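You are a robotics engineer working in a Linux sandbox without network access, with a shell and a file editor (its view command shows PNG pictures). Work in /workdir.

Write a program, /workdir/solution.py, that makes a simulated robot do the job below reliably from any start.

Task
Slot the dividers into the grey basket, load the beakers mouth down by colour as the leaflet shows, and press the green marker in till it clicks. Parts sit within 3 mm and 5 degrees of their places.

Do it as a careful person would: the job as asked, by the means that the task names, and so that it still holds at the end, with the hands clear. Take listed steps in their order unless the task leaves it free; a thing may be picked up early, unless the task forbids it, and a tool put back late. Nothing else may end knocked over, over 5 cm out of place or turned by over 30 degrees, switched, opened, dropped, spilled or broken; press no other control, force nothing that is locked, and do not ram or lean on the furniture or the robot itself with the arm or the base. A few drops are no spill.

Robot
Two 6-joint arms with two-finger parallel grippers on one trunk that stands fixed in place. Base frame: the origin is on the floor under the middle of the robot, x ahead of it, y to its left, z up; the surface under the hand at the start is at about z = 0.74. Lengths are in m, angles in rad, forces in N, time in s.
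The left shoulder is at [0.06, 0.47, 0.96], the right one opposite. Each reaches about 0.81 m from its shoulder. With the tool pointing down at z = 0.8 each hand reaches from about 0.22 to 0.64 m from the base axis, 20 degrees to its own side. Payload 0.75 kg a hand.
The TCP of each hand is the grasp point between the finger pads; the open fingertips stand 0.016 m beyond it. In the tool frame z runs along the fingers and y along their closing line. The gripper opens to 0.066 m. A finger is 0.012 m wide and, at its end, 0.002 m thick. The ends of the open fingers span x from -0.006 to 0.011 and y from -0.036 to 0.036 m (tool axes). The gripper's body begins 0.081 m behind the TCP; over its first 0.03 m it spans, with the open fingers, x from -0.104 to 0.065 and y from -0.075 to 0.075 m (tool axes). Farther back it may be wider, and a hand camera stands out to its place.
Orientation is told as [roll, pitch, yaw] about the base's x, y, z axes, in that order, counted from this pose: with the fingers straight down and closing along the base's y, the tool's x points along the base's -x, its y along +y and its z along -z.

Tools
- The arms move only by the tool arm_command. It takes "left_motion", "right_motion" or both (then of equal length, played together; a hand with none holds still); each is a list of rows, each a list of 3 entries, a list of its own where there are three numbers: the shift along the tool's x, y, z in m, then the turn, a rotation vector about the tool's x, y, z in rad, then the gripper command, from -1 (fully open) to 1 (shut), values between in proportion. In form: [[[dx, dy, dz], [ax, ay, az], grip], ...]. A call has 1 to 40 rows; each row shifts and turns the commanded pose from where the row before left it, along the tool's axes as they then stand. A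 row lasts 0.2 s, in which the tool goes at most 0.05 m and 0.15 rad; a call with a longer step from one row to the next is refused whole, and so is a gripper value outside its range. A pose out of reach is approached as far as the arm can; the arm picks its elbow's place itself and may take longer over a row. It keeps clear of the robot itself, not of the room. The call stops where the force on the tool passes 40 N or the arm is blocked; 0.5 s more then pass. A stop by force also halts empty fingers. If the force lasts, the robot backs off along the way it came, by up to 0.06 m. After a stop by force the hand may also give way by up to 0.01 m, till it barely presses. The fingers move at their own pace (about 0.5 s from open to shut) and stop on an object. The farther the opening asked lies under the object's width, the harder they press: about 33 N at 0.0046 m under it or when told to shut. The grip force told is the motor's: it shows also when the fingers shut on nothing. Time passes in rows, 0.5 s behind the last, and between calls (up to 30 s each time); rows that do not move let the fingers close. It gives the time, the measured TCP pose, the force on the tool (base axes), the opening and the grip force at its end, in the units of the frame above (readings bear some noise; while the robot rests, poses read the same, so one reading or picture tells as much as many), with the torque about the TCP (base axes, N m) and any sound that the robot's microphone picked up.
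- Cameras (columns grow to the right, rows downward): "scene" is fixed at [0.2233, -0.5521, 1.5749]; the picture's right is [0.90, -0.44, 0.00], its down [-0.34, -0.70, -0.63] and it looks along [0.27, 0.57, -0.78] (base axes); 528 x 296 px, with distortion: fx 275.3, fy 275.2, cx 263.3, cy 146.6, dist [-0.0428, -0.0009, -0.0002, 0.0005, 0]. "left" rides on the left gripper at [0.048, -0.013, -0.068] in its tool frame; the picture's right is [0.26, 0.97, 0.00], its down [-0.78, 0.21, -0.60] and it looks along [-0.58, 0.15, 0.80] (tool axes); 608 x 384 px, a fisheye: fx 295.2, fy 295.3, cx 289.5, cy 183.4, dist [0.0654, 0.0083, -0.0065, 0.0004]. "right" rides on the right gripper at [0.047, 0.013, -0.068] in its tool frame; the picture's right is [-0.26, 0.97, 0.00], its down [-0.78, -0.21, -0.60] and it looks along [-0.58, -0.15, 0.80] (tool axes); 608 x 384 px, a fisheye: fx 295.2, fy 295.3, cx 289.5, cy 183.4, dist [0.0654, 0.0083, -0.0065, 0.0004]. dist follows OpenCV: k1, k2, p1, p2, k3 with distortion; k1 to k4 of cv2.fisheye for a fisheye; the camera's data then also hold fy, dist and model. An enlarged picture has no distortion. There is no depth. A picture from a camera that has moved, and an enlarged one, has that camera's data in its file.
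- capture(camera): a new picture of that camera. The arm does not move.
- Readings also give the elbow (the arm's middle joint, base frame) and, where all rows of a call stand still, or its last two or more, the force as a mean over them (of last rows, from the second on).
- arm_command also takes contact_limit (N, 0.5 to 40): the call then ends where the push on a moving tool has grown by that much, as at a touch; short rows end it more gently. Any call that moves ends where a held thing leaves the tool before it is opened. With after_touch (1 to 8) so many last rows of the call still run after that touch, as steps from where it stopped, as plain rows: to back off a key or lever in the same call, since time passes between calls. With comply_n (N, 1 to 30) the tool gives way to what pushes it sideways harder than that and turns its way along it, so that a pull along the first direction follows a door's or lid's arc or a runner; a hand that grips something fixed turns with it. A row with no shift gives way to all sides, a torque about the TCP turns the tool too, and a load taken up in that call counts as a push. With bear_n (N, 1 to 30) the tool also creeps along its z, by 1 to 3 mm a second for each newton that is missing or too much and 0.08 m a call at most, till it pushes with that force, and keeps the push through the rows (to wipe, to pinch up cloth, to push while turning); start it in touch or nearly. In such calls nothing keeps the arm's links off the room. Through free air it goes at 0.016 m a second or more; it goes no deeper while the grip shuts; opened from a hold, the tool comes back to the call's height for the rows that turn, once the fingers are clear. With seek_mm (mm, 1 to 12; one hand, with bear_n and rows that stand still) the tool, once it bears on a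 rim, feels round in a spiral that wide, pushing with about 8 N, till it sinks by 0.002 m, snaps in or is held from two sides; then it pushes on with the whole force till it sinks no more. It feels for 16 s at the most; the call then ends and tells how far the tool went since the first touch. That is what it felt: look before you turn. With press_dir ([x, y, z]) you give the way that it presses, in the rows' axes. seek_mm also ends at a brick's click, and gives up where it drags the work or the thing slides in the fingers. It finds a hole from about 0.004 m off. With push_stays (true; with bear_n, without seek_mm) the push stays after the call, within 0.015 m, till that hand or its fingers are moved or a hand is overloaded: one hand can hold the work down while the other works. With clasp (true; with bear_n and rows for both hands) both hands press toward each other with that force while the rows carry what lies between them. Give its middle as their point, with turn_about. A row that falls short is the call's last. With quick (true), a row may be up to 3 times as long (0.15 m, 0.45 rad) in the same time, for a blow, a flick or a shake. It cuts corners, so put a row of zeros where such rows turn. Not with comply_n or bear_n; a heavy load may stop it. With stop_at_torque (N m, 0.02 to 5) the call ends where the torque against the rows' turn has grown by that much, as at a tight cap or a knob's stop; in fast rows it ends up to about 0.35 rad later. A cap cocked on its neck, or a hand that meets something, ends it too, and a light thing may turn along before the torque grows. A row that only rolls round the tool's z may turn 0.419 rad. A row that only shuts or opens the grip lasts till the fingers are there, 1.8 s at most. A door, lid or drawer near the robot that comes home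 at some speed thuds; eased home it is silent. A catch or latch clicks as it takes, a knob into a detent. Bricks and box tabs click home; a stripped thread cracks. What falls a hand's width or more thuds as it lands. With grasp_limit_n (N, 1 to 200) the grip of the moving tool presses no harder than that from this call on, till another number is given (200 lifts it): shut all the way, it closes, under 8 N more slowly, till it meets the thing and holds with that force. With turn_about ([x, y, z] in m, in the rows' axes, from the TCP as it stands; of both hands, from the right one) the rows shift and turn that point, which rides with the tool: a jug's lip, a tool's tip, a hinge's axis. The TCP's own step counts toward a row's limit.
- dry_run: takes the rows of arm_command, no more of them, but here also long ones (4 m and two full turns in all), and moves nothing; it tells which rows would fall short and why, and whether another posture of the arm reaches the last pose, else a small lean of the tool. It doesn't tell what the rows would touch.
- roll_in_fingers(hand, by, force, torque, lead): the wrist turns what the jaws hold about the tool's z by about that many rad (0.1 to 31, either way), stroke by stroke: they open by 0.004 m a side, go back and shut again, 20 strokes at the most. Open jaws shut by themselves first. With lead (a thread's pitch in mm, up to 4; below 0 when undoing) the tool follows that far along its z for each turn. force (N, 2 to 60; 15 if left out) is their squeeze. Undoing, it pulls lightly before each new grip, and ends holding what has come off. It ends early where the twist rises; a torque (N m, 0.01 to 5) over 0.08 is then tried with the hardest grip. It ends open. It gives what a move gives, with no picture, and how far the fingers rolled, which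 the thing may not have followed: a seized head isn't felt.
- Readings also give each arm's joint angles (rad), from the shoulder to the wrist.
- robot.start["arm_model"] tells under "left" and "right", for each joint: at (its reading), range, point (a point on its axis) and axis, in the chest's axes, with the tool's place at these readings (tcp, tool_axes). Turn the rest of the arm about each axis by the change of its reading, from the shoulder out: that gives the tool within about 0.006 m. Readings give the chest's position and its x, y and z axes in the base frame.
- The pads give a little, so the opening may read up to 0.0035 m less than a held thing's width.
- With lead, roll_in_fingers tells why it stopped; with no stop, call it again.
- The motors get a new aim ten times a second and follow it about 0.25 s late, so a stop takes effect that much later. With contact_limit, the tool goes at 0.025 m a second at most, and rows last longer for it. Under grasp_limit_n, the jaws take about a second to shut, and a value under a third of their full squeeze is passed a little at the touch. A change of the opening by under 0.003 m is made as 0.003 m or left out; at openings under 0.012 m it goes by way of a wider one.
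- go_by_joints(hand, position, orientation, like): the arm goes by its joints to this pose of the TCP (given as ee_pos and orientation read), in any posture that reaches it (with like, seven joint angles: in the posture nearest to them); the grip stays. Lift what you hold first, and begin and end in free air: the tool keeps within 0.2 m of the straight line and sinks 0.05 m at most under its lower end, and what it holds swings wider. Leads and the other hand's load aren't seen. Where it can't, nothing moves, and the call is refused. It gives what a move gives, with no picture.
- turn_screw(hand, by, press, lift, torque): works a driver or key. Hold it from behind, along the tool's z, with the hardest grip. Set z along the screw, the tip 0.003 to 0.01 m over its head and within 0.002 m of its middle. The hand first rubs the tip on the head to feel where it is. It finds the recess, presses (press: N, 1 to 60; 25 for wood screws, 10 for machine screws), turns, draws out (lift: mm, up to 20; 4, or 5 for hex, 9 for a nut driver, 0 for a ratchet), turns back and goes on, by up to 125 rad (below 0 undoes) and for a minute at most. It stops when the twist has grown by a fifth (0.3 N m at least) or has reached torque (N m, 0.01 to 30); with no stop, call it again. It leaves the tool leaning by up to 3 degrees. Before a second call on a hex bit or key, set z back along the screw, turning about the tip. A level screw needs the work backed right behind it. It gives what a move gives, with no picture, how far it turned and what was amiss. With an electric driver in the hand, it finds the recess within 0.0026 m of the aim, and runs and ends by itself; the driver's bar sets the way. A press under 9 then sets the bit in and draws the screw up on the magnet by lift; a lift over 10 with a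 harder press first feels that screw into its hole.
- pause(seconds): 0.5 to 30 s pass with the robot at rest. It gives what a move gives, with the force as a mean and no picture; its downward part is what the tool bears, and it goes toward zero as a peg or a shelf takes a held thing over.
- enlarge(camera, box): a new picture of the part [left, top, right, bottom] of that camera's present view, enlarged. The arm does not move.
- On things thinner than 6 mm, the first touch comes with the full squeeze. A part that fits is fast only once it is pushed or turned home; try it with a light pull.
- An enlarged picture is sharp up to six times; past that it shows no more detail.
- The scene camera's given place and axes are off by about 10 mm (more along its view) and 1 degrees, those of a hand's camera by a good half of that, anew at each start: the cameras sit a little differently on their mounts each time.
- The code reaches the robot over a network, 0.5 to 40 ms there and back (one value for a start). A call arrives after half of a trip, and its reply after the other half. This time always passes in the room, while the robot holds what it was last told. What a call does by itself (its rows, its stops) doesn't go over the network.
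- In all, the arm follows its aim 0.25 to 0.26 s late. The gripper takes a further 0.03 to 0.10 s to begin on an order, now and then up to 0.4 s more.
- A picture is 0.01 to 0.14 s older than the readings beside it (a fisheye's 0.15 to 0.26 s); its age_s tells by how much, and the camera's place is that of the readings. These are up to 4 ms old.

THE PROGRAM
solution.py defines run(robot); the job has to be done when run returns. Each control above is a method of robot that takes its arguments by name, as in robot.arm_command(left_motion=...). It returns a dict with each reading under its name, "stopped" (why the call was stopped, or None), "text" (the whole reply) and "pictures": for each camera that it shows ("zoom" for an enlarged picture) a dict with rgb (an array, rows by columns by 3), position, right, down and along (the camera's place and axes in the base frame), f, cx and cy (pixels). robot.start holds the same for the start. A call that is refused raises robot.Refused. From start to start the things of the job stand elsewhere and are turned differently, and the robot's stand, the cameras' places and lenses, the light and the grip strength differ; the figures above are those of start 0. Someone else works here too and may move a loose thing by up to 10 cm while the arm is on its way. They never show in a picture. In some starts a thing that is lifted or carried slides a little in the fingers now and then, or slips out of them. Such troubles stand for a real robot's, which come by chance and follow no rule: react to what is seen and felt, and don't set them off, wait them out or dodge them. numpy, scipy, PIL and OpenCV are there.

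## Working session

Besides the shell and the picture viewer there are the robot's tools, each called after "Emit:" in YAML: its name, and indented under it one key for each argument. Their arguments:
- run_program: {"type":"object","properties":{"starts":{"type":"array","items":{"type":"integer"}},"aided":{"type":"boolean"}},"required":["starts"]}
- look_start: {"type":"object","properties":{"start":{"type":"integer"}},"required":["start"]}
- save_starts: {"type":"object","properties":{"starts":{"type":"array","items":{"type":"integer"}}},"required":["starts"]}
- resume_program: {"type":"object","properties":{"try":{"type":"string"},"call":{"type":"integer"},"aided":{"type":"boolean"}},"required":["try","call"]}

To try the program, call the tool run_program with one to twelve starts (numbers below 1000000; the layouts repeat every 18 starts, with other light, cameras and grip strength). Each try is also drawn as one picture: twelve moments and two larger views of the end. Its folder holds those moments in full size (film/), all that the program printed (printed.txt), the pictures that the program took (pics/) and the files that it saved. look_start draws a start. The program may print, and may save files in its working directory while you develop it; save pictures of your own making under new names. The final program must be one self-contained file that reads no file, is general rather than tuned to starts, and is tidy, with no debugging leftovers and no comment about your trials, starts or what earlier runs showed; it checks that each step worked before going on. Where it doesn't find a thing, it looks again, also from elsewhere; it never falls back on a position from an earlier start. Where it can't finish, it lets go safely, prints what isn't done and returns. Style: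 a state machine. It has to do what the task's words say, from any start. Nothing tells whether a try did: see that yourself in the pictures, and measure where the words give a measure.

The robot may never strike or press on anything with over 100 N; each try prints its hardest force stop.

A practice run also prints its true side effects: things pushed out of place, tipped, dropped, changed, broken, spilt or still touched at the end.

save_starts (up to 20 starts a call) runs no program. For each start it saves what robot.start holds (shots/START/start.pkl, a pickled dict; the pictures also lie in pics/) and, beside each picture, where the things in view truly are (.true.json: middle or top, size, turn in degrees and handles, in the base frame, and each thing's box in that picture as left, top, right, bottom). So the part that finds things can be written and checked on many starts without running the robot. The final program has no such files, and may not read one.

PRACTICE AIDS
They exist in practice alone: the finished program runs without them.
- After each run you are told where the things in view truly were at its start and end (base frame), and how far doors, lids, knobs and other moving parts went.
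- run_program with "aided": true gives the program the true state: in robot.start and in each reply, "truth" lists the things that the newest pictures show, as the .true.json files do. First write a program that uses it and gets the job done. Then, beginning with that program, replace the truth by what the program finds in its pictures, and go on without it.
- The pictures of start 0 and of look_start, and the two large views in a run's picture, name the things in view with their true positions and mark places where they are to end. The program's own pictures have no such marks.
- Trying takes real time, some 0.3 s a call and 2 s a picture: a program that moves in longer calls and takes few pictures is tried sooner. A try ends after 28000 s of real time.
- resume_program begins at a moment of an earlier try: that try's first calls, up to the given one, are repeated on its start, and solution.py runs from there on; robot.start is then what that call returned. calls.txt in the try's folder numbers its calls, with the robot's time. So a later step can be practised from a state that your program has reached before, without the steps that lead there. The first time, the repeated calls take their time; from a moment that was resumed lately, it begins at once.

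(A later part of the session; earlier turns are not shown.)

View /tmp/a.png

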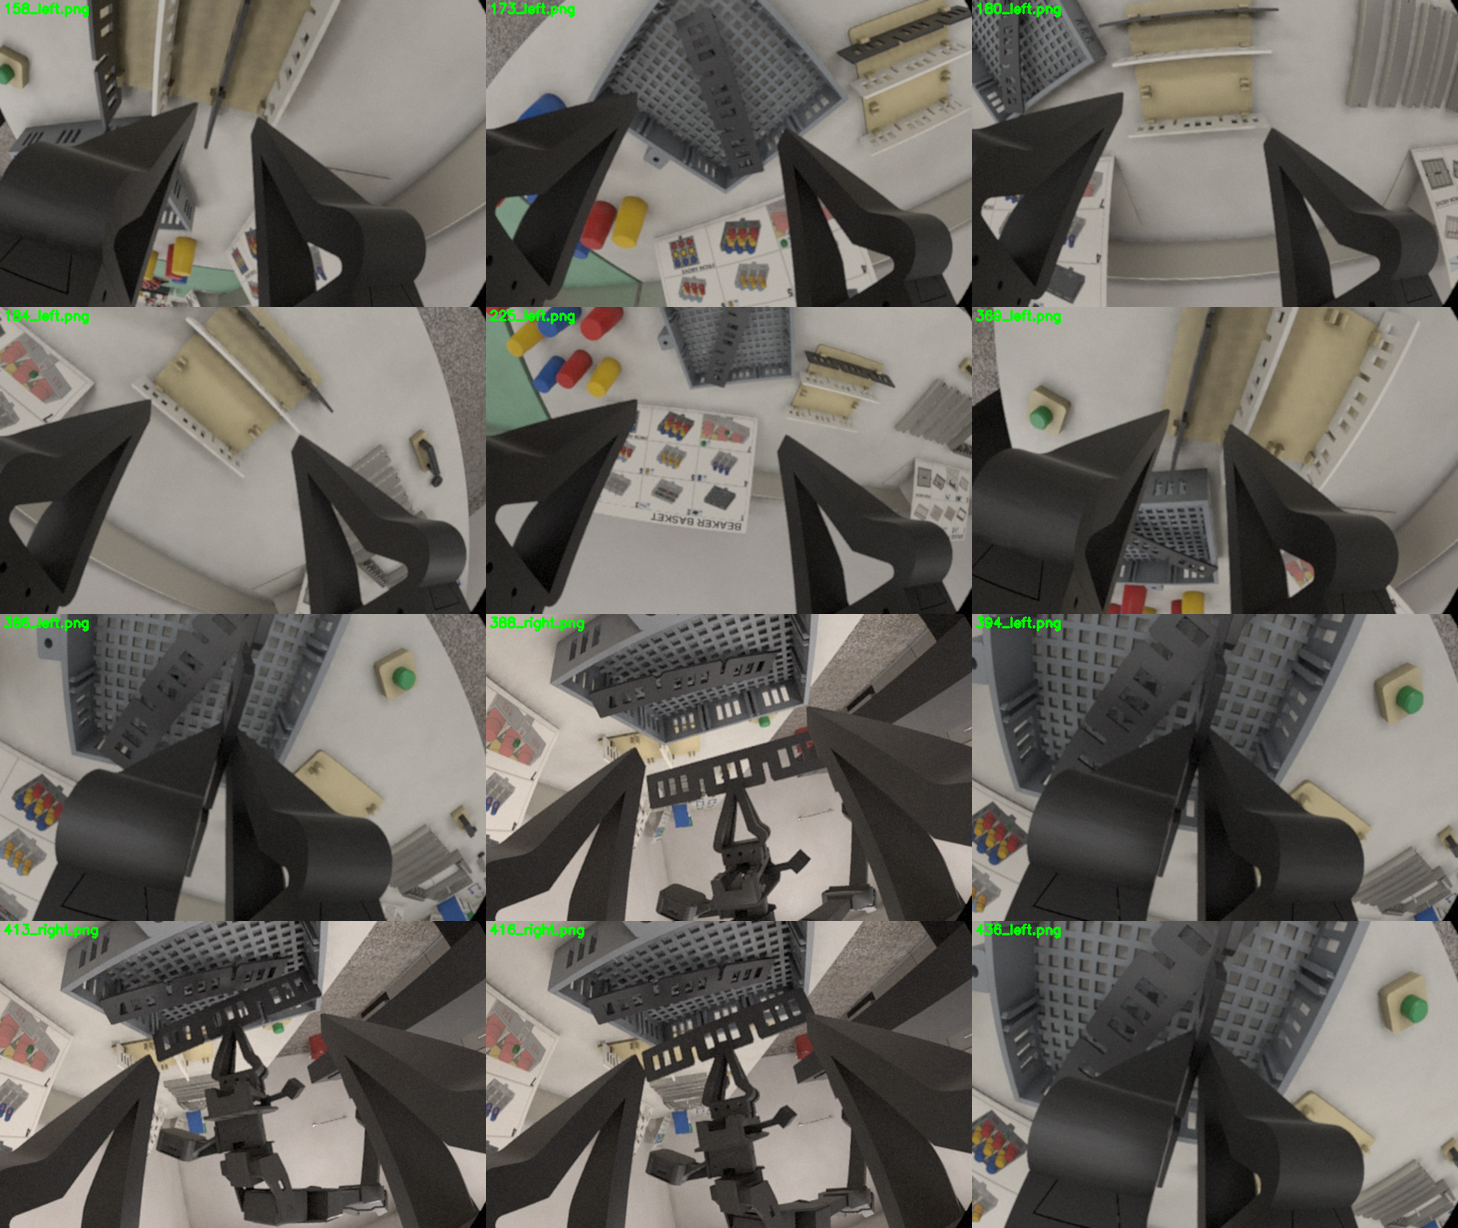

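```bash
cd /workdir && ls && ls src dev && wc -l src/* && cat build.sh
```

```text
build.sh
dev
pics
runs
shots
solution.py
src
start0
dev:
base.py
e1.py
e2.py
e3.py
ed.py
fing.py
fing2.py
judge.py
kin.pkl
kin.py
lay.py
lib.py
meas1.py
meas2.py
meas3.py
meas4.py
meas5.py
mont.py
moved.py
pm.py
pt.py
reach.py
s.sh
slides.py
st.py
sum.py
t_201.py
t_acc.py
t_arc.py
t_b2.py
t_b3.py
t_basket.py
t_bk.py
t_c.py
t_cal.py
t_cal1.py
t_cal2.py
t_d.py
t_e.py
t_e2.py
t_f.py
t_fric.py
t_g.py
t_h.py
t_h2.py
t_kin.py
t_kin2.py
t_l.py
t_lag2.py
t_m.py
t_mk.py
t_mt.py
t_mt2.py
t_p.py
t_pl.py
t_plan.py
t_pm.py
t_r.py
t_r2.py
t_r3.py
t_r4.py
t_r5.py
t_r6.py
t_rel2.py
t_relax.py
t_ret.py
t_s.py
t_s2.py
t_s3.py
t_s4.py
t_scan.py
t_slip.py
t_tr.py
t_v.py
v.py
vis0.py
wrap.py
x1.py
x2.py
x3.py
x4.py
x5.py
x6.py
x7.py
x7_push.py
x8.py

src:
p1_geometry.py
p2_vision.py
p3_parts.py
p4_arm.py
p5_plan.py
p6_scene.py
p7_job.py
   158 src/p1_geometry.py
   374 src/p2_vision.py
   524 src/p3_parts.py
   420 src/p4_arm.py
   393 src/p5_plan.py
   451 src/p6_scene.py
   577 src/p7_job.py
  2897 total
#!/bin/bash
# build.sh            -> final program;  build.sh dev [extra.py] -> with logging (and another run())
cd /workdir
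if [ "$1" = dev ]; then cat src/p*.py $2 dev/wrap.py > solution.py
else cat src/p*.py | grep -v -E '^\s*(say|note)\(' > solution.py; fi
python3 -m py_compile solution.py && rm -rf __pycache__ && wc -l solution.py
```

```bash
cd /workdir && cat src/p7*
```

```text
# ----------------------------------------------------------------------------------------------
# The job
# ----------------------------------------------------------------------------------------------

HOVER = TALLEST + 0.035
ALONG_PADS = np.array([1, 0, 1, 0, 1, 0])
ACROSS_PADS = np.array([0, 1, 0, 1, 0, 1])
MOST_TROUBLES = 12
MOST_DRAGS = 6
MOST_NUDGES = 4
MOST_CARRIES = 8
MOST_PRESSES = 8

# The height of the cap's middle over the point about which the marker leans, and how many times that the cap's top is.
CAP_ARM = 0.013
CAP_LEVER = 1.6


class State(enum.Enum):
    CALIBRATE = 'calibrate'
    SCAN = 'scan'
    CHOOSE = 'choose'
    PICK = 'pick'
    DRAG = 'drag'
    NUDGE = 'nudge'
    SLOT = 'slot'
    SET = 'set_down'
    INSERT = 'insert'
    PRESS = 'press'
    CHECK = 'check'
    INSPECT = 'inspect'
    RECOVER = 'recover'
    PUT_BACK = 'put_back'
    FINISH = 'finish'
    DONE = 'done'


CARRY = {Basket: State.DRAG, Divider: State.SLOT, Beaker: State.SET, Marker: State.INSERT}


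def is_down(heights):
    """Whether a divider whose ends are seen at these heights stands on the basket's floor."""
    return heights.mean() < 0.003 and heights.max() < 0.005


class Job:
    """The state machine: each state is a method that gives the next state, or else raises a trouble."""

    def __init__(self, robot):
        self.robot, self.scene = robot, Scene(robot)
        self.planner = Planner(self.scene)
        self.move, self.inspected, self.counts = None, False, collections.Counter()
        self.last_seen = SCAN_SPOTS[0]

    def run(self):
        state = State.CALIBRATE
        while state is not State.DONE:
            say(state.name)
            try:
                state = getattr(self, state.value)()
            except Exception as trouble:
                say('TROUBLE', trouble, '' if isinstance(trouble, Trouble) else 'UNEXPECTED ' + __import__('traceback').format_exc())
                print(f'{state.name.lower()}: {trouble}')
                state = self.after_trouble(state)
        for seat in self.empty_seats():
            print(f'not done: a {seat.name} is not in its place')
        if self.scene.basket_home is not None and self.scene.basket_strayed():
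            print('not done: the basket is not back where it stood')

    def after_trouble(self, state):
        """The state that follows a trouble. A beaker whose lift was stopped may hang by its edge, so it is taken anew."""
        self.counts['troubles in a row'] += 1
        if state is State.PICK or state in CARRY.values():
            self.move.arm.mishaps.append((self.move.start if state is State.PICK else self.move.end) @ self.move.grasp)
        if state is State.FINISH:
            return State.DONE
        if self.counts['troubles in a row'] >= MOST_TROUBLES:
            return State.FINISH
        if state is State.PICK and isinstance(self.move.part, Beaker) and self.move.arm.holds:
            return State.PUT_BACK
        return State.RECOVER

    def seated(self, part):
        return not self.scene.is_held(part) and any(seat.holds(part, self.scene.basket) for seat in SEATS)

    def empty_seats(self):
        things = [part for part in self.scene.things if not self.scene.is_held(part)]
        return [seat for seat in SEATS if not any(seat.holds(part, self.scene.basket) for part in things)]

    # -- Finding and choosing -------------------------------------------------------------------

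    def calibrate(self):
        self.counts['calibrations'] += 1
        if self.counts['calibrations'] > 4:
            return State.FINISH
        self.scene.calibrate()
        self.scene.find_front()
        return State.SCAN

    def scan(self):
        self.counts['scans'] += 1
        self.scene.scan(self.last_seen, (0.0, 0.8, -0.8, 1.4)[(self.counts['scans'] - 1) % 4])
        return State.CHOOSE

    def choose(self):
        scene, empty = self.scene, self.empty_seats()
        holder = next((arm for arm in scene.arms if arm.holds), None)
        if not empty and scene.basket_strayed() and self.counts['nudges'] < MOST_NUDGES:
            self.move = self.planner.basket_return()
            if self.move:
                return State.NUDGE
        before_marker = len(empty) == 1 and not holder
        if (not empty or before_marker) and not self.inspected:
            return State.INSPECT
        if not empty:
            return State.FINISH
        name = empty[0].name
        seats = [seat for seat in empty if seat.name == name]
        parts = [part for part in scene.named(name) if not self.seated(part)]
        if len(parts) < len(seats) and self.counts['scans'] < 4 and not holder:
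            return State.SCAN
        self.counts['scans'] = 0
        if holder:
            self.move = self.planner.move_on(holder, empty)
            if self.move:
                return CARRY[type(self.move.part)]
        elif any(isinstance(part, Marker) and scene.in_basket(part) for part in parts):
            self.move = self.planner.press_move(parts[0])
            if self.move:
                return State.PRESS if self.counts['presses'] < MOST_PRESSES else State.FINISH
            parts = []
        self.move = self.next_move(empty, seats, [] if holder else parts)
        if not self.move or self.counts[self.move.part.name] > MOST_CARRIES * max(1, len(scene.named(self.move.part.name))):
            return State.PUT_BACK if holder else State.FINISH
        say('move', self.move.arm.side, self.move.part.name, 'from', self.move.start[:3, 3] * 1e3, 'to', self.move.end[:3, 3] * 1e3, 'final' if self.move.final else 'cell' if self.move.seat else '', 'tilt %.2f' % np.arcsin(self.move.grasp[0, 2]))
        return State.PICK

    def next_move(self, empty, seats, parts):
        """Stands a fallen beaker up, or brings the basket into reach, or else takes one of some parts towards its seats."""
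        planner, standing = self.planner, [part for part in parts if not part.toppled]
        fallen = [part for part in self.scene.things if part.toppled and parts]
        move = next(filter(None, itertools.chain(map(planner.righting_move, fallen), map(planner.freeing_move, fallen))), None)
        if not move and self.counts['drags'] < MOST_DRAGS:
            stage = [seat for seat in empty if ('divider' in seat.name) == ('divider' in seats[0].name)]
            move = planner.basket_move(stage, 1.0 if self.counts['drags'] < 3 else 2.0)
        return move or (planner.next_move(standing, seats) if standing else None)

    # -- Taking ---------------------------------------------------------------------------------

    def confirm(self, arm, part):
        """Looks at a part from above it, and tells whether it is about where it was."""
        scene = self.scene
        view = scene.look(arm)
        if isinstance(part, Round):
            scene.review(view)
            shade = 0.15 * scene.in_basket(part)
            there = part in scene.things
            there = there and (scene.sight(scene.look(arm, part.corners(0.012)), part, 0.009, shade) or part.toppled)
            if not there:
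                self.mislay(part, arm)
        elif scene.on_stand(part):
            there = not scene.stand_has_moved(view)
            if not there:
                scene.forget_stand()
        else:
            there = scene.sight_basket(view)
            if not there:
                scene.find_basket(arm)
        return there

    def mislay(self, part, arm):
        """Forgets a part that is not where it was thought to be."""
        scene = self.scene
        inside = scene.in_basket(part)
        if part in scene.things:
            scene.things.remove(part)
        if inside:
            scene.review(scene.find_basket(arm))

    def pick(self):
        scene, move = self.scene, self.move
        arm, part, planned = move.arm, move.part, move.part.T
        self.last_seen = part.place
        self.counts[part.name] += 1
        scene.park(scene.other(arm))
        arm.set_gap(move.opening)
        goal = move.start @ move.grasp
        scene.travel(arm, goal, 0.06 if part.toppled else HOVER - apply(goal, PINCH)[2])
        if not self.confirm(arm, part):
            arm.mishaps.append(goal)
            return State.CHOOSE
        pinch = apply(goal, PINCH)
        way = apply(part.T @ inverse(planned), pinch) - pinch
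        if np.linalg.norm(way) > 0.008:
            return State.CHOOSE
        start = shift(way) @ about(pinch, turn(yaw_of(part.T @ inverse(planned)))) @ move.start
        goal = start @ move.grasp
        arm.hoist(goal, 0.03)
        arm.settle(arm.above(goal, 0.03), level=0.002, height=0.006, tries=3)
        arm.hoist(goal, 0, 0.01)
        if not arm.settle(goal) and np.linalg.norm(arm.miss(goal)[:3]) > 0.005:
            raise Trouble(f'the {arm.side} hand cannot get round the {part.name}')
        arm.set_gap(0, part.squeeze)
        say('  gap', arm.gap * 1e3, arm.miss(goal) * 1e3)
        if not max(move.width - 0.005, 0.0012) < arm.gap < move.width + 0.004:
            scene.things = [other for other in scene.things if other is not part]
            raise Trouble(f'the {arm.side} hand has missed the {part.name}')
        if part is not scene.basket:
            miss = pose_vector(inverse(arm.tool) @ goal)
            arm.bear(part, arm.tool @ small_pose(miss * ALONG_PADS) @ inverse(move.grasp))
            part.origin, self.inspected = start, False
            arm.hoist(goal, 0.025, 0.007, free=False)
        return CARRY[type(part)]

    # -- Carrying and putting -------------------------------------------------------------------

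    def drag(self):
        """Slides the basket, which the hand holds by a wall, to where its seats are in better reach."""
        scene, move = self.scene, self.move
        arm, grasp = move.arm, inverse(scene.basket.T) @ move.arm.tool
        self.counts['drags'] += 1
        try:
            arm.line(move.end @ grasp, 0.004, free=False)
            arm.relax()
        finally:
            scene.shift_base(scene.basket, levelled(arm.tool @ inverse(grasp)))
        arm.set_gap(move.opening)
        scene.find_basket(arm)
        return State.CHOOSE

    def nudge(self):
        """Pushes the loaded basket back towards where it stood, in one brisk stroke so that it does not judder."""
        scene, move = self.scene, self.move
        arm, back = move.arm, shift(RUN_UP * unit((move.start - move.end)[:3, 3]))
        ready = back @ move.start @ move.grasp
        self.counts['nudges'] += 1
        scene.park(scene.other(arm))
        scene.rise(arm)
        arm.set_gap(OPEN_GAP)
        scene.travel(arm, ready, HOVER - apply(ready, PINCH)[2])
        if not self.confirm(arm, scene.basket) or np.linalg.norm(scene.basket.place - move.start[:3, 3]) > 0.005:
            return State.CHOOSE
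        arm.hoist(ready, 0, 0.01)
        arm.settle(ready, level=0.002, tries=3)
        self.inspected = False
        arm.line(move.end @ move.grasp, free=False)
        scene.shift_base(scene.basket, levelled(arm.tool @ inverse(move.grasp)))
        arm.line(back @ arm.tool, 0.005, free=False)
        scene.find_basket(arm)
        return State.CHOOSE

    def goal(self):
        """The tool's pose that has the held part at its destination."""
        move = self.move
        end = self.planner.berth(move.arm, self.scene.basket.T @ move.seat.T if move.seat else move.end, move.end)
        if end is None:
            return self.leaning_goal()
        move.end = end
        return end @ inverse(move.arm.hold)

    def leaning_goal(self):
        """The planned stance, shifted so that a beaker which has tipped a little in the fingers just touches the table."""
        move, planned = self.move, self.move.end @ self.move.grasp
        T = planned @ move.arm.hold
        say('  leaning', lean_of(inverse(move.end) @ T))
        if move.seat or lean_of(inverse(move.end) @ T) > 0.2:
            raise Trouble(f'the {move.part.name} cannot be put down as it is held')
        wanted, rings = apply(move.end, move.part.rings), apply(T, move.part.rings)
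        return shift(*(wanted - rings).mean(0)[:2], wanted[:, 2].min() - rings[:, 2].min()) @ planned

    def feet(self):
        return apply(self.move.arm.hold, self.move.part.feet)

    def look_down(self):
        """A picture from the carrying hand. The basket is placed anew by it, or else by one from the watching hand."""
        scene, arm = self.scene, self.move.arm
        view, trust = scene.look(arm), 0.0 if isinstance(self.move.part, Beaker) else 1.0
        if self.move.seat and not scene.sight_basket(view, trust) and not scene.sight_basket(scene.look(scene.other(arm)), 0):
            raise Trouble('the basket is not where it was')
        return view

    def post_watcher(self):
        """Has the other hand watch a seat from the side; after trouble, from elsewhere."""
        scene, move = self.scene, self.move
        watcher, aside = scene.other(move.arm), (0, 1, -1)[self.counts['troubles in a row'] % 3]
        if isinstance(move.part, Divider):
            scene.aim_across(watcher, move.end @ shift(0.045 * UP) @ turn(0.3 * aside), 0.6)
        elif move.seat:
            scene.aim(watcher, (move.end[:3, 3] + scene.basket.place) / 2 + 0.04 * UP, 0.34, 0.7 * aside, 0.2)

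    def bring(self):
        """Carries the part to above its destination."""
        scene, move = self.scene, self.move
        goal = move.end @ move.grasp
        scene.park(scene.other(move.arm))
        scene.travel(move.arm, goal, TALLEST + 0.02 - move.end[2, 3] - move.part.feet[:, 2].min())
        self.post_watcher()
        return self.look_down()

    def measure_load(self, view):
        """Measures how the part sits in the fingers, by a view from their own hand or else from the watching one."""
        scene, arm = self.scene, self.move.arm
        if not scene.sight_load(view, arm, ALONG_PADS + ACROSS_PADS) and self.move.seat:
            self.watch()

    def come_to(self, height, level):
        """Brings the part's feet to some height straight above their place."""
        arm, goal = self.move.arm, self.goal()
        arm.line(arm.above(goal, arm.tool[2, 3] - goal[2, 3]))
        arm.hoist(goal, height, 0.01)
        arm.settle(arm.above(goal, height), self.feet(), level)

    def let_go(self):
        arm, part = self.move.arm, self.move.part
        arm.set_gap(part.opening)
        part.T, part.unfinished = self.move.end, not self.move.final
        part.settings += 1
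        self.counts['troubles in a row'] = 0
        return State.CHECK

    def side_view(self):
        """A picture of the part and the basket from the hand that does not carry."""
        scene = self.scene
        view = scene.look(scene.other(self.move.arm), np.vstack([self.move.part.corners(0.01), scene.basket.corners()]))
        if not scene.sight_basket(view, 0):
            raise Trouble('the basket is not where it was')
        return view

    def watch(self):
        """Measures from the side how the part has slid or tipped in the fingers; gives its feet's heights over their places."""
        scene, arm, view = self.scene, self.move.arm, self.side_view()
        if not scene.sight_load(view, arm, ALONG_PADS):
            closer = scene.look(view.arm, arm.load.corners(0.015))
            closer.pose = view.pose
            if not scene.sight_load(closer, arm, ALONG_PADS):
                raise Trouble(f'the {arm.load.name} is not to be made out in the hand')
        feet = apply(inverse(self.move.end) @ arm.load.T, arm.load.feet)
        say('  feet', feet.ravel() * 1e3)
        return feet[:, 2]

    def tip_back(self):
        """Tips the divider in the fingers till it is held as planned, by bearing its lower end on the basket's rim."""
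        move, arm, divider = self.move, self.move.arm, self.move.part
        planned = move.end @ move.grasp
        low, high = sorted(apply(planned, self.feet()), key=lambda foot: foot[2])
        drop, pinch = (high - low)[2] / 2, apply(inverse(arm.hold), PINCH)
        if drop < 0.005:
            return
        way = 0.025 * unit((low - high) * [1, 1, 0]) + (RIM - FLOOR) * UP
        goal = arm.above(shift(way + apply(move.end, pinch) - apply(planned, PINCH)) @ planned, 0)
        arm.hoist(arm.tool, max(0.0, goal[2, 3] + drop + 0.012 - arm.tool[2, 3]), 0.007, free=False)
        arm.line(arm.above(goal, arm.tool[2, 3] - goal[2, 3]))
        arm.hoist(goal, drop + 0.006, 0.01)
        arm.lower(goal, step=0.004)
        arm.bear(divider, shift(apply(arm.tool, PINCH) - apply(move.end, pinch)) @ move.end)
        arm.hoist(goal, 0.018, 0.007, free=False)
        say('  tipped back', drop * 1e3)
        self.watch()

    def slot(self):
        """Slots the divider into its grooves, with the other hand's camera watching from the side."""
        arm, entry = self.move.arm, RIM - FLOOR + 0.005
        self.bring()
        self.watch()
        for _ in range(4):
            self.tip_back()
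            self.come_to(entry + 0.002, 0.0015)
            self.look_down()
            self.watch()
            goal, middle = self.goal(), self.feet().mean(0)
            arm.settle(arm.above(goal, entry), self.feet(), 0.0005)
            arm.lower(arm.above(goal, entry - 0.018), middle, 0.005)
            say('  in', arm.miss(goal, middle) * 1e3)
            if self.watch().max() < entry - 0.013:
                arm.lower(goal, middle)
                arm.push(goal, 4.0, middle)
                say('  down', arm.miss(goal, middle) * 1e3)
                if is_down(self.watch()):
                    arm.relax()
                    return self.let_go()
            arm.hoist(goal, entry + 0.012, 0.007, free=False)
            self.watch()
        raise Trouble('the divider does not go into its grooves')

    def set_down(self):
        """Stands the beaker in its cell, or on the table for the other hand."""
        scene, move, arm = self.scene, self.move, self.move.arm
        view = self.bring()
        self.measure_load(view)
        scene.review(view)
        if scene.occupant(move.end, move.part):
            raise Trouble('something stands where the beaker is to go')
        self.come_to(0.06, 0.002)
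        self.measure_load(self.look_down())
        self.come_to(0.012, 0.0015)
        goal, foot = arm.above(self.goal(), 0.0015), self.feet()[0]
        arm.line(goal, 0.004)
        arm.settle(goal, [foot], 0.0005, 0.0012)
        say('  down', arm.miss(goal, foot) * 1e3)
        if arm.miss(goal, foot)[2] < -0.008:
            raise Trouble('the beaker does not get down to the floor')
        return self.let_go()

    def insert(self):
        """Sets the marker's pin in the socket and lets go."""
        scene, arm, marker = self.scene, self.move.arm, self.move.part
        self.bring()
        scene.sounds.clear()
        self.measure_load(scene.look(arm, marker.corners(0.012)))
        for _ in range(3):
            self.come_to(PIN_LENGTH + 0.006, 0.0015)
            self.look_down()
            self.measure_load(scene.look(arm, marker.corners(0.012)))
            goal, pin = self.goal(), self.feet()[0]
            arm.settle(arm.above(goal, PIN_LENGTH + 0.003), [pin], 0.0005)
            arm.lower(arm.above(goal, MARKER_STROKE - 0.002), pin, 0.003, 0.005, 0.7)
            self.measure_load(scene.look(arm, marker.corners(0.012)))
            say('  in', arm.miss(goal, pin) * 1e3, (apply(inverse(self.move.end) @ marker.T, marker.feet[0]) - marker.feet[0]) * 1e3)
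            if (marker.place - self.move.end[:3, 3])[2] < MARKER_STROKE + 0.0013:
                arm.relax(0.5)
                self.let_go()
                marker.T, marker.unfinished = shift(MARKER_STROKE * UP) @ marker.T, True
                arm.hoist(arm.tool, 0.03, 0.006, free=False)
                self.move = self.planner.press_move(marker)
                return State.PRESS if self.move else State.CHOOSE
            arm.hoist(goal, PIN_LENGTH + 0.012, 0.005, free=False)
        raise Trouble('the marker does not go into its socket')

    def sight_cap(self):
        """Lifts the hand off the marker, and measures how that sits in its socket."""
        scene, arm, marker = self.scene, self.move.arm, self.move.part
        arm.hoist(arm.tool, self.move.end[2, 3] + 0.046 - apply(arm.tool, FINGERTIP)[2], 0.006, free=False)
        arm.set_gap(marker.opening)
        cap = scene.sight_in_socket(self.look_down(), marker)
        return scene.sight_in_socket(self.side_view(), marker) if cap is None else cap

    def bear_on_cap(self, offset, upright, most):
        """Sets the shut fingertips on the cap, draws it upright and presses ever harder while it stays so, till it clicks."""
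        scene, arm, axes = self.scene, self.move.arm, self.scene.basket.T[:3, :3]
        stance = scene.basket.T @ self.move.seat.T @ self.move.grasp
        goal = aim = shift(axes @ [*upright, offset[2]]) @ stance
        touch, force = shift(axes @ [*(CAP_LEVER * (offset[:2] - upright)), 0]) @ goal, 3
        scene.sounds.clear()
        arm.set_gap(0)
        arm.line(arm.above(touch, arm.tool[2, 3] - touch[2, 3]))
        arm.hoist(touch, 0.004, 0.005)
        arm.settle(arm.above(touch, 0.004), [FINGERTIP], 0.0005, 0.001)
        arm.line(touch, 0.002, free=False)
        say('  touch', arm.miss(touch, FINGERTIP) * 1e3, (touch - goal)[:2, 3] * 1e3)
        arm.push(touch, force, FINGERTIP)
        say('  push', force, arm.miss(touch, FINGERTIP) * 1e3, arm.reply[arm.side + '_ft_force'])
        for _ in range(16):
            arm.push(shift(-(arm.miss(goal, FINGERTIP)[2] + 0.001) * UP) @ aim, force, FINGERTIP)
            say('  push', force, arm.miss(goal, FINGERTIP) * 1e3, arm.reply[arm.side + '_ft_force'])
            drift = arm.miss(goal, FINGERTIP)[:2]
            aim = shift(*(0.6 * drift), 0) @ aim
            force += 3 * (np.linalg.norm(drift) < 0.0012)
            if 'snap' in scene.sounds or force > most or np.linalg.norm(drift) > 0.005:
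                break
        arm.relax()

    def press(self):
        """Presses the marker in till it clicks, and looks that it stays down."""
        scene, arm, marker, upright = self.scene, self.move.arm, self.move.part, None
        scene.park(scene.other(arm))
        scene.travel(arm, self.move.end @ self.move.grasp, 0.03)
        self.post_watcher()
        while True:
            cap = self.sight_cap()
            if 'snap' in scene.sounds and (cap is None or cap[2, 3] < 0.75 * MARKER_STROKE):
                marker.T, marker.unfinished, marker.fixed = scene.basket.T @ shift(SOCKET), False, True
                scene.basket.marked = True
                return self.straighten(cap)
            self.counts['presses'] += 1
            if cap is None or self.counts['presses'] > MOST_PRESSES:
                scene.things.remove(marker)
                raise Trouble('the marker has not clicked')
            upright = 0.6 * cap[:2, 3] if upright is None else 0.5 * upright
            self.bear_on_cap(cap[:3, 3], upright, min(22 + 3 * self.counts['presses'], 34))

    def straighten(self, cap):
        """Draws the clicked marker upright for as long as its slant and its shift show it to lean."""
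        for _ in range(4):
            lean = np.zeros(2) if cap is None else (cap[:2, 2] + cap[:2, 3] / CAP_ARM) / 2
            if np.linalg.norm(lean) < 0.04:
                break
            self.bear_on_cap(cap[:3, 3], cap[:2, 3] - CAP_ARM * lean, 9)
            cap = self.sight_cap()
        say('placed', 'green marker', [0])
        return State.CHOOSE

    # -- Checking -------------------------------------------------------------------------------

    def check(self):
        """Draws the hand back and looks where the part has come to rest."""
        scene, arm, part = self.scene, self.move.arm, self.move.part
        self.last_seen = part.place
        arm.hoist(arm.tool, HOVER - apply(arm.tool, PINCH)[2], 0.01)
        if isinstance(part, Divider):
            view, seat = self.side_view(), scene.basket.T @ self.move.seat.T
            T, fit = part.locate_held(view, scene.parts, 0.0006)
            feet = apply(inverse(seat) @ T, part.feet)
            say('  seated %.2f %d' % (fit.match, fit.count), feet.ravel() * 1e3)
            note('part', part.name, T, T, view.pose)
            if not part.good(fit):
                scene.things.remove(part)
            elif np.abs(feet[:, 1]).max() > 0.005 or not is_down(feet[:, 2]):
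                part.T, part.unfinished = T, True
        else:
            scene.examine(part, arm)
        say('placed', part.name, self.move.seat and np.array(self.move.seat.error(part, scene.basket)) * 1e3, self.seated(part))
        return State.CHOOSE

    def inspect(self):
        """Measures all beakers in the basket once more, each from above."""
        scene = self.scene
        unseen = {part: inverse(scene.basket.T) @ part.T for part in scene.things
                  if isinstance(part, Beaker) and scene.in_basket(part)}
        while unseen:
            chosen = max(unseen, key=lambda part: part.place[1])
            view = scene.examine(chosen, min(scene.arms, key=lambda arm: np.linalg.norm(chosen.place - arm.chain.shoulder)))
            for part in list(unseen):
                clear = view.overlooks(part.place, 0.88) and part.coloured(view, scene.parts)[0] > 0.9
                if part is chosen or part not in scene.things or (clear and scene.sight(view, part)):
                    before = scene.basket.T @ unseen.pop(part)
                    if np.linalg.norm(before[:3, 3] - part.place) < 0.002:
                        part.T = between(before, part.T, 0.5)
        self.inspected = True
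        return State.CHOOSE

    def recover(self):
        """Gets the hands clear, and looks again at what a hand had to do with."""
        scene = self.scene
        for arm in scene.arms:
            arm.wait()
            if arm.load and not arm.holds:
                self.last_seen = arm.load.place
                scene.things.remove(arm.load)
                arm.load = None
            if not arm.load and arm.grip == 1:
                arm.set_gap(min(arm.gap + 0.016, OPEN_GAP))
            try:
                scene.rise(arm)
            except Trouble:
                arm.shrug()
        if scene.front is None:
            return State.CALIBRATE
        scene.review(scene.find_basket(next(arm for arm in scene.arms if not arm.load)))
        return State.CHOOSE

    def put_back(self):
        """Sets what a hand holds down where it was taken."""
        scene = self.scene
        for arm in [arm for arm in scene.arms if arm.holds]:
            part, goal = arm.load, arm.load.origin @ inverse(arm.hold)
            scene.park(scene.other(arm))
            scene.travel(arm, goal, 0.03)
            arm.settle(arm.above(goal, 0.03), apply(arm.hold, part.feet))
            arm.lower(arm.above(goal, 0))
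            arm.relax()
            arm.set_gap(part.opening)
            part.T = part.origin
            scene.rise(arm)
        return State.CHOOSE

    def finish(self):
        """Empties the hands and takes them away."""
        self.put_back()
        for arm in self.scene.arms:
            self.scene.park(arm)
        return State.DONE


def run(robot):
    Job(robot).run()
```

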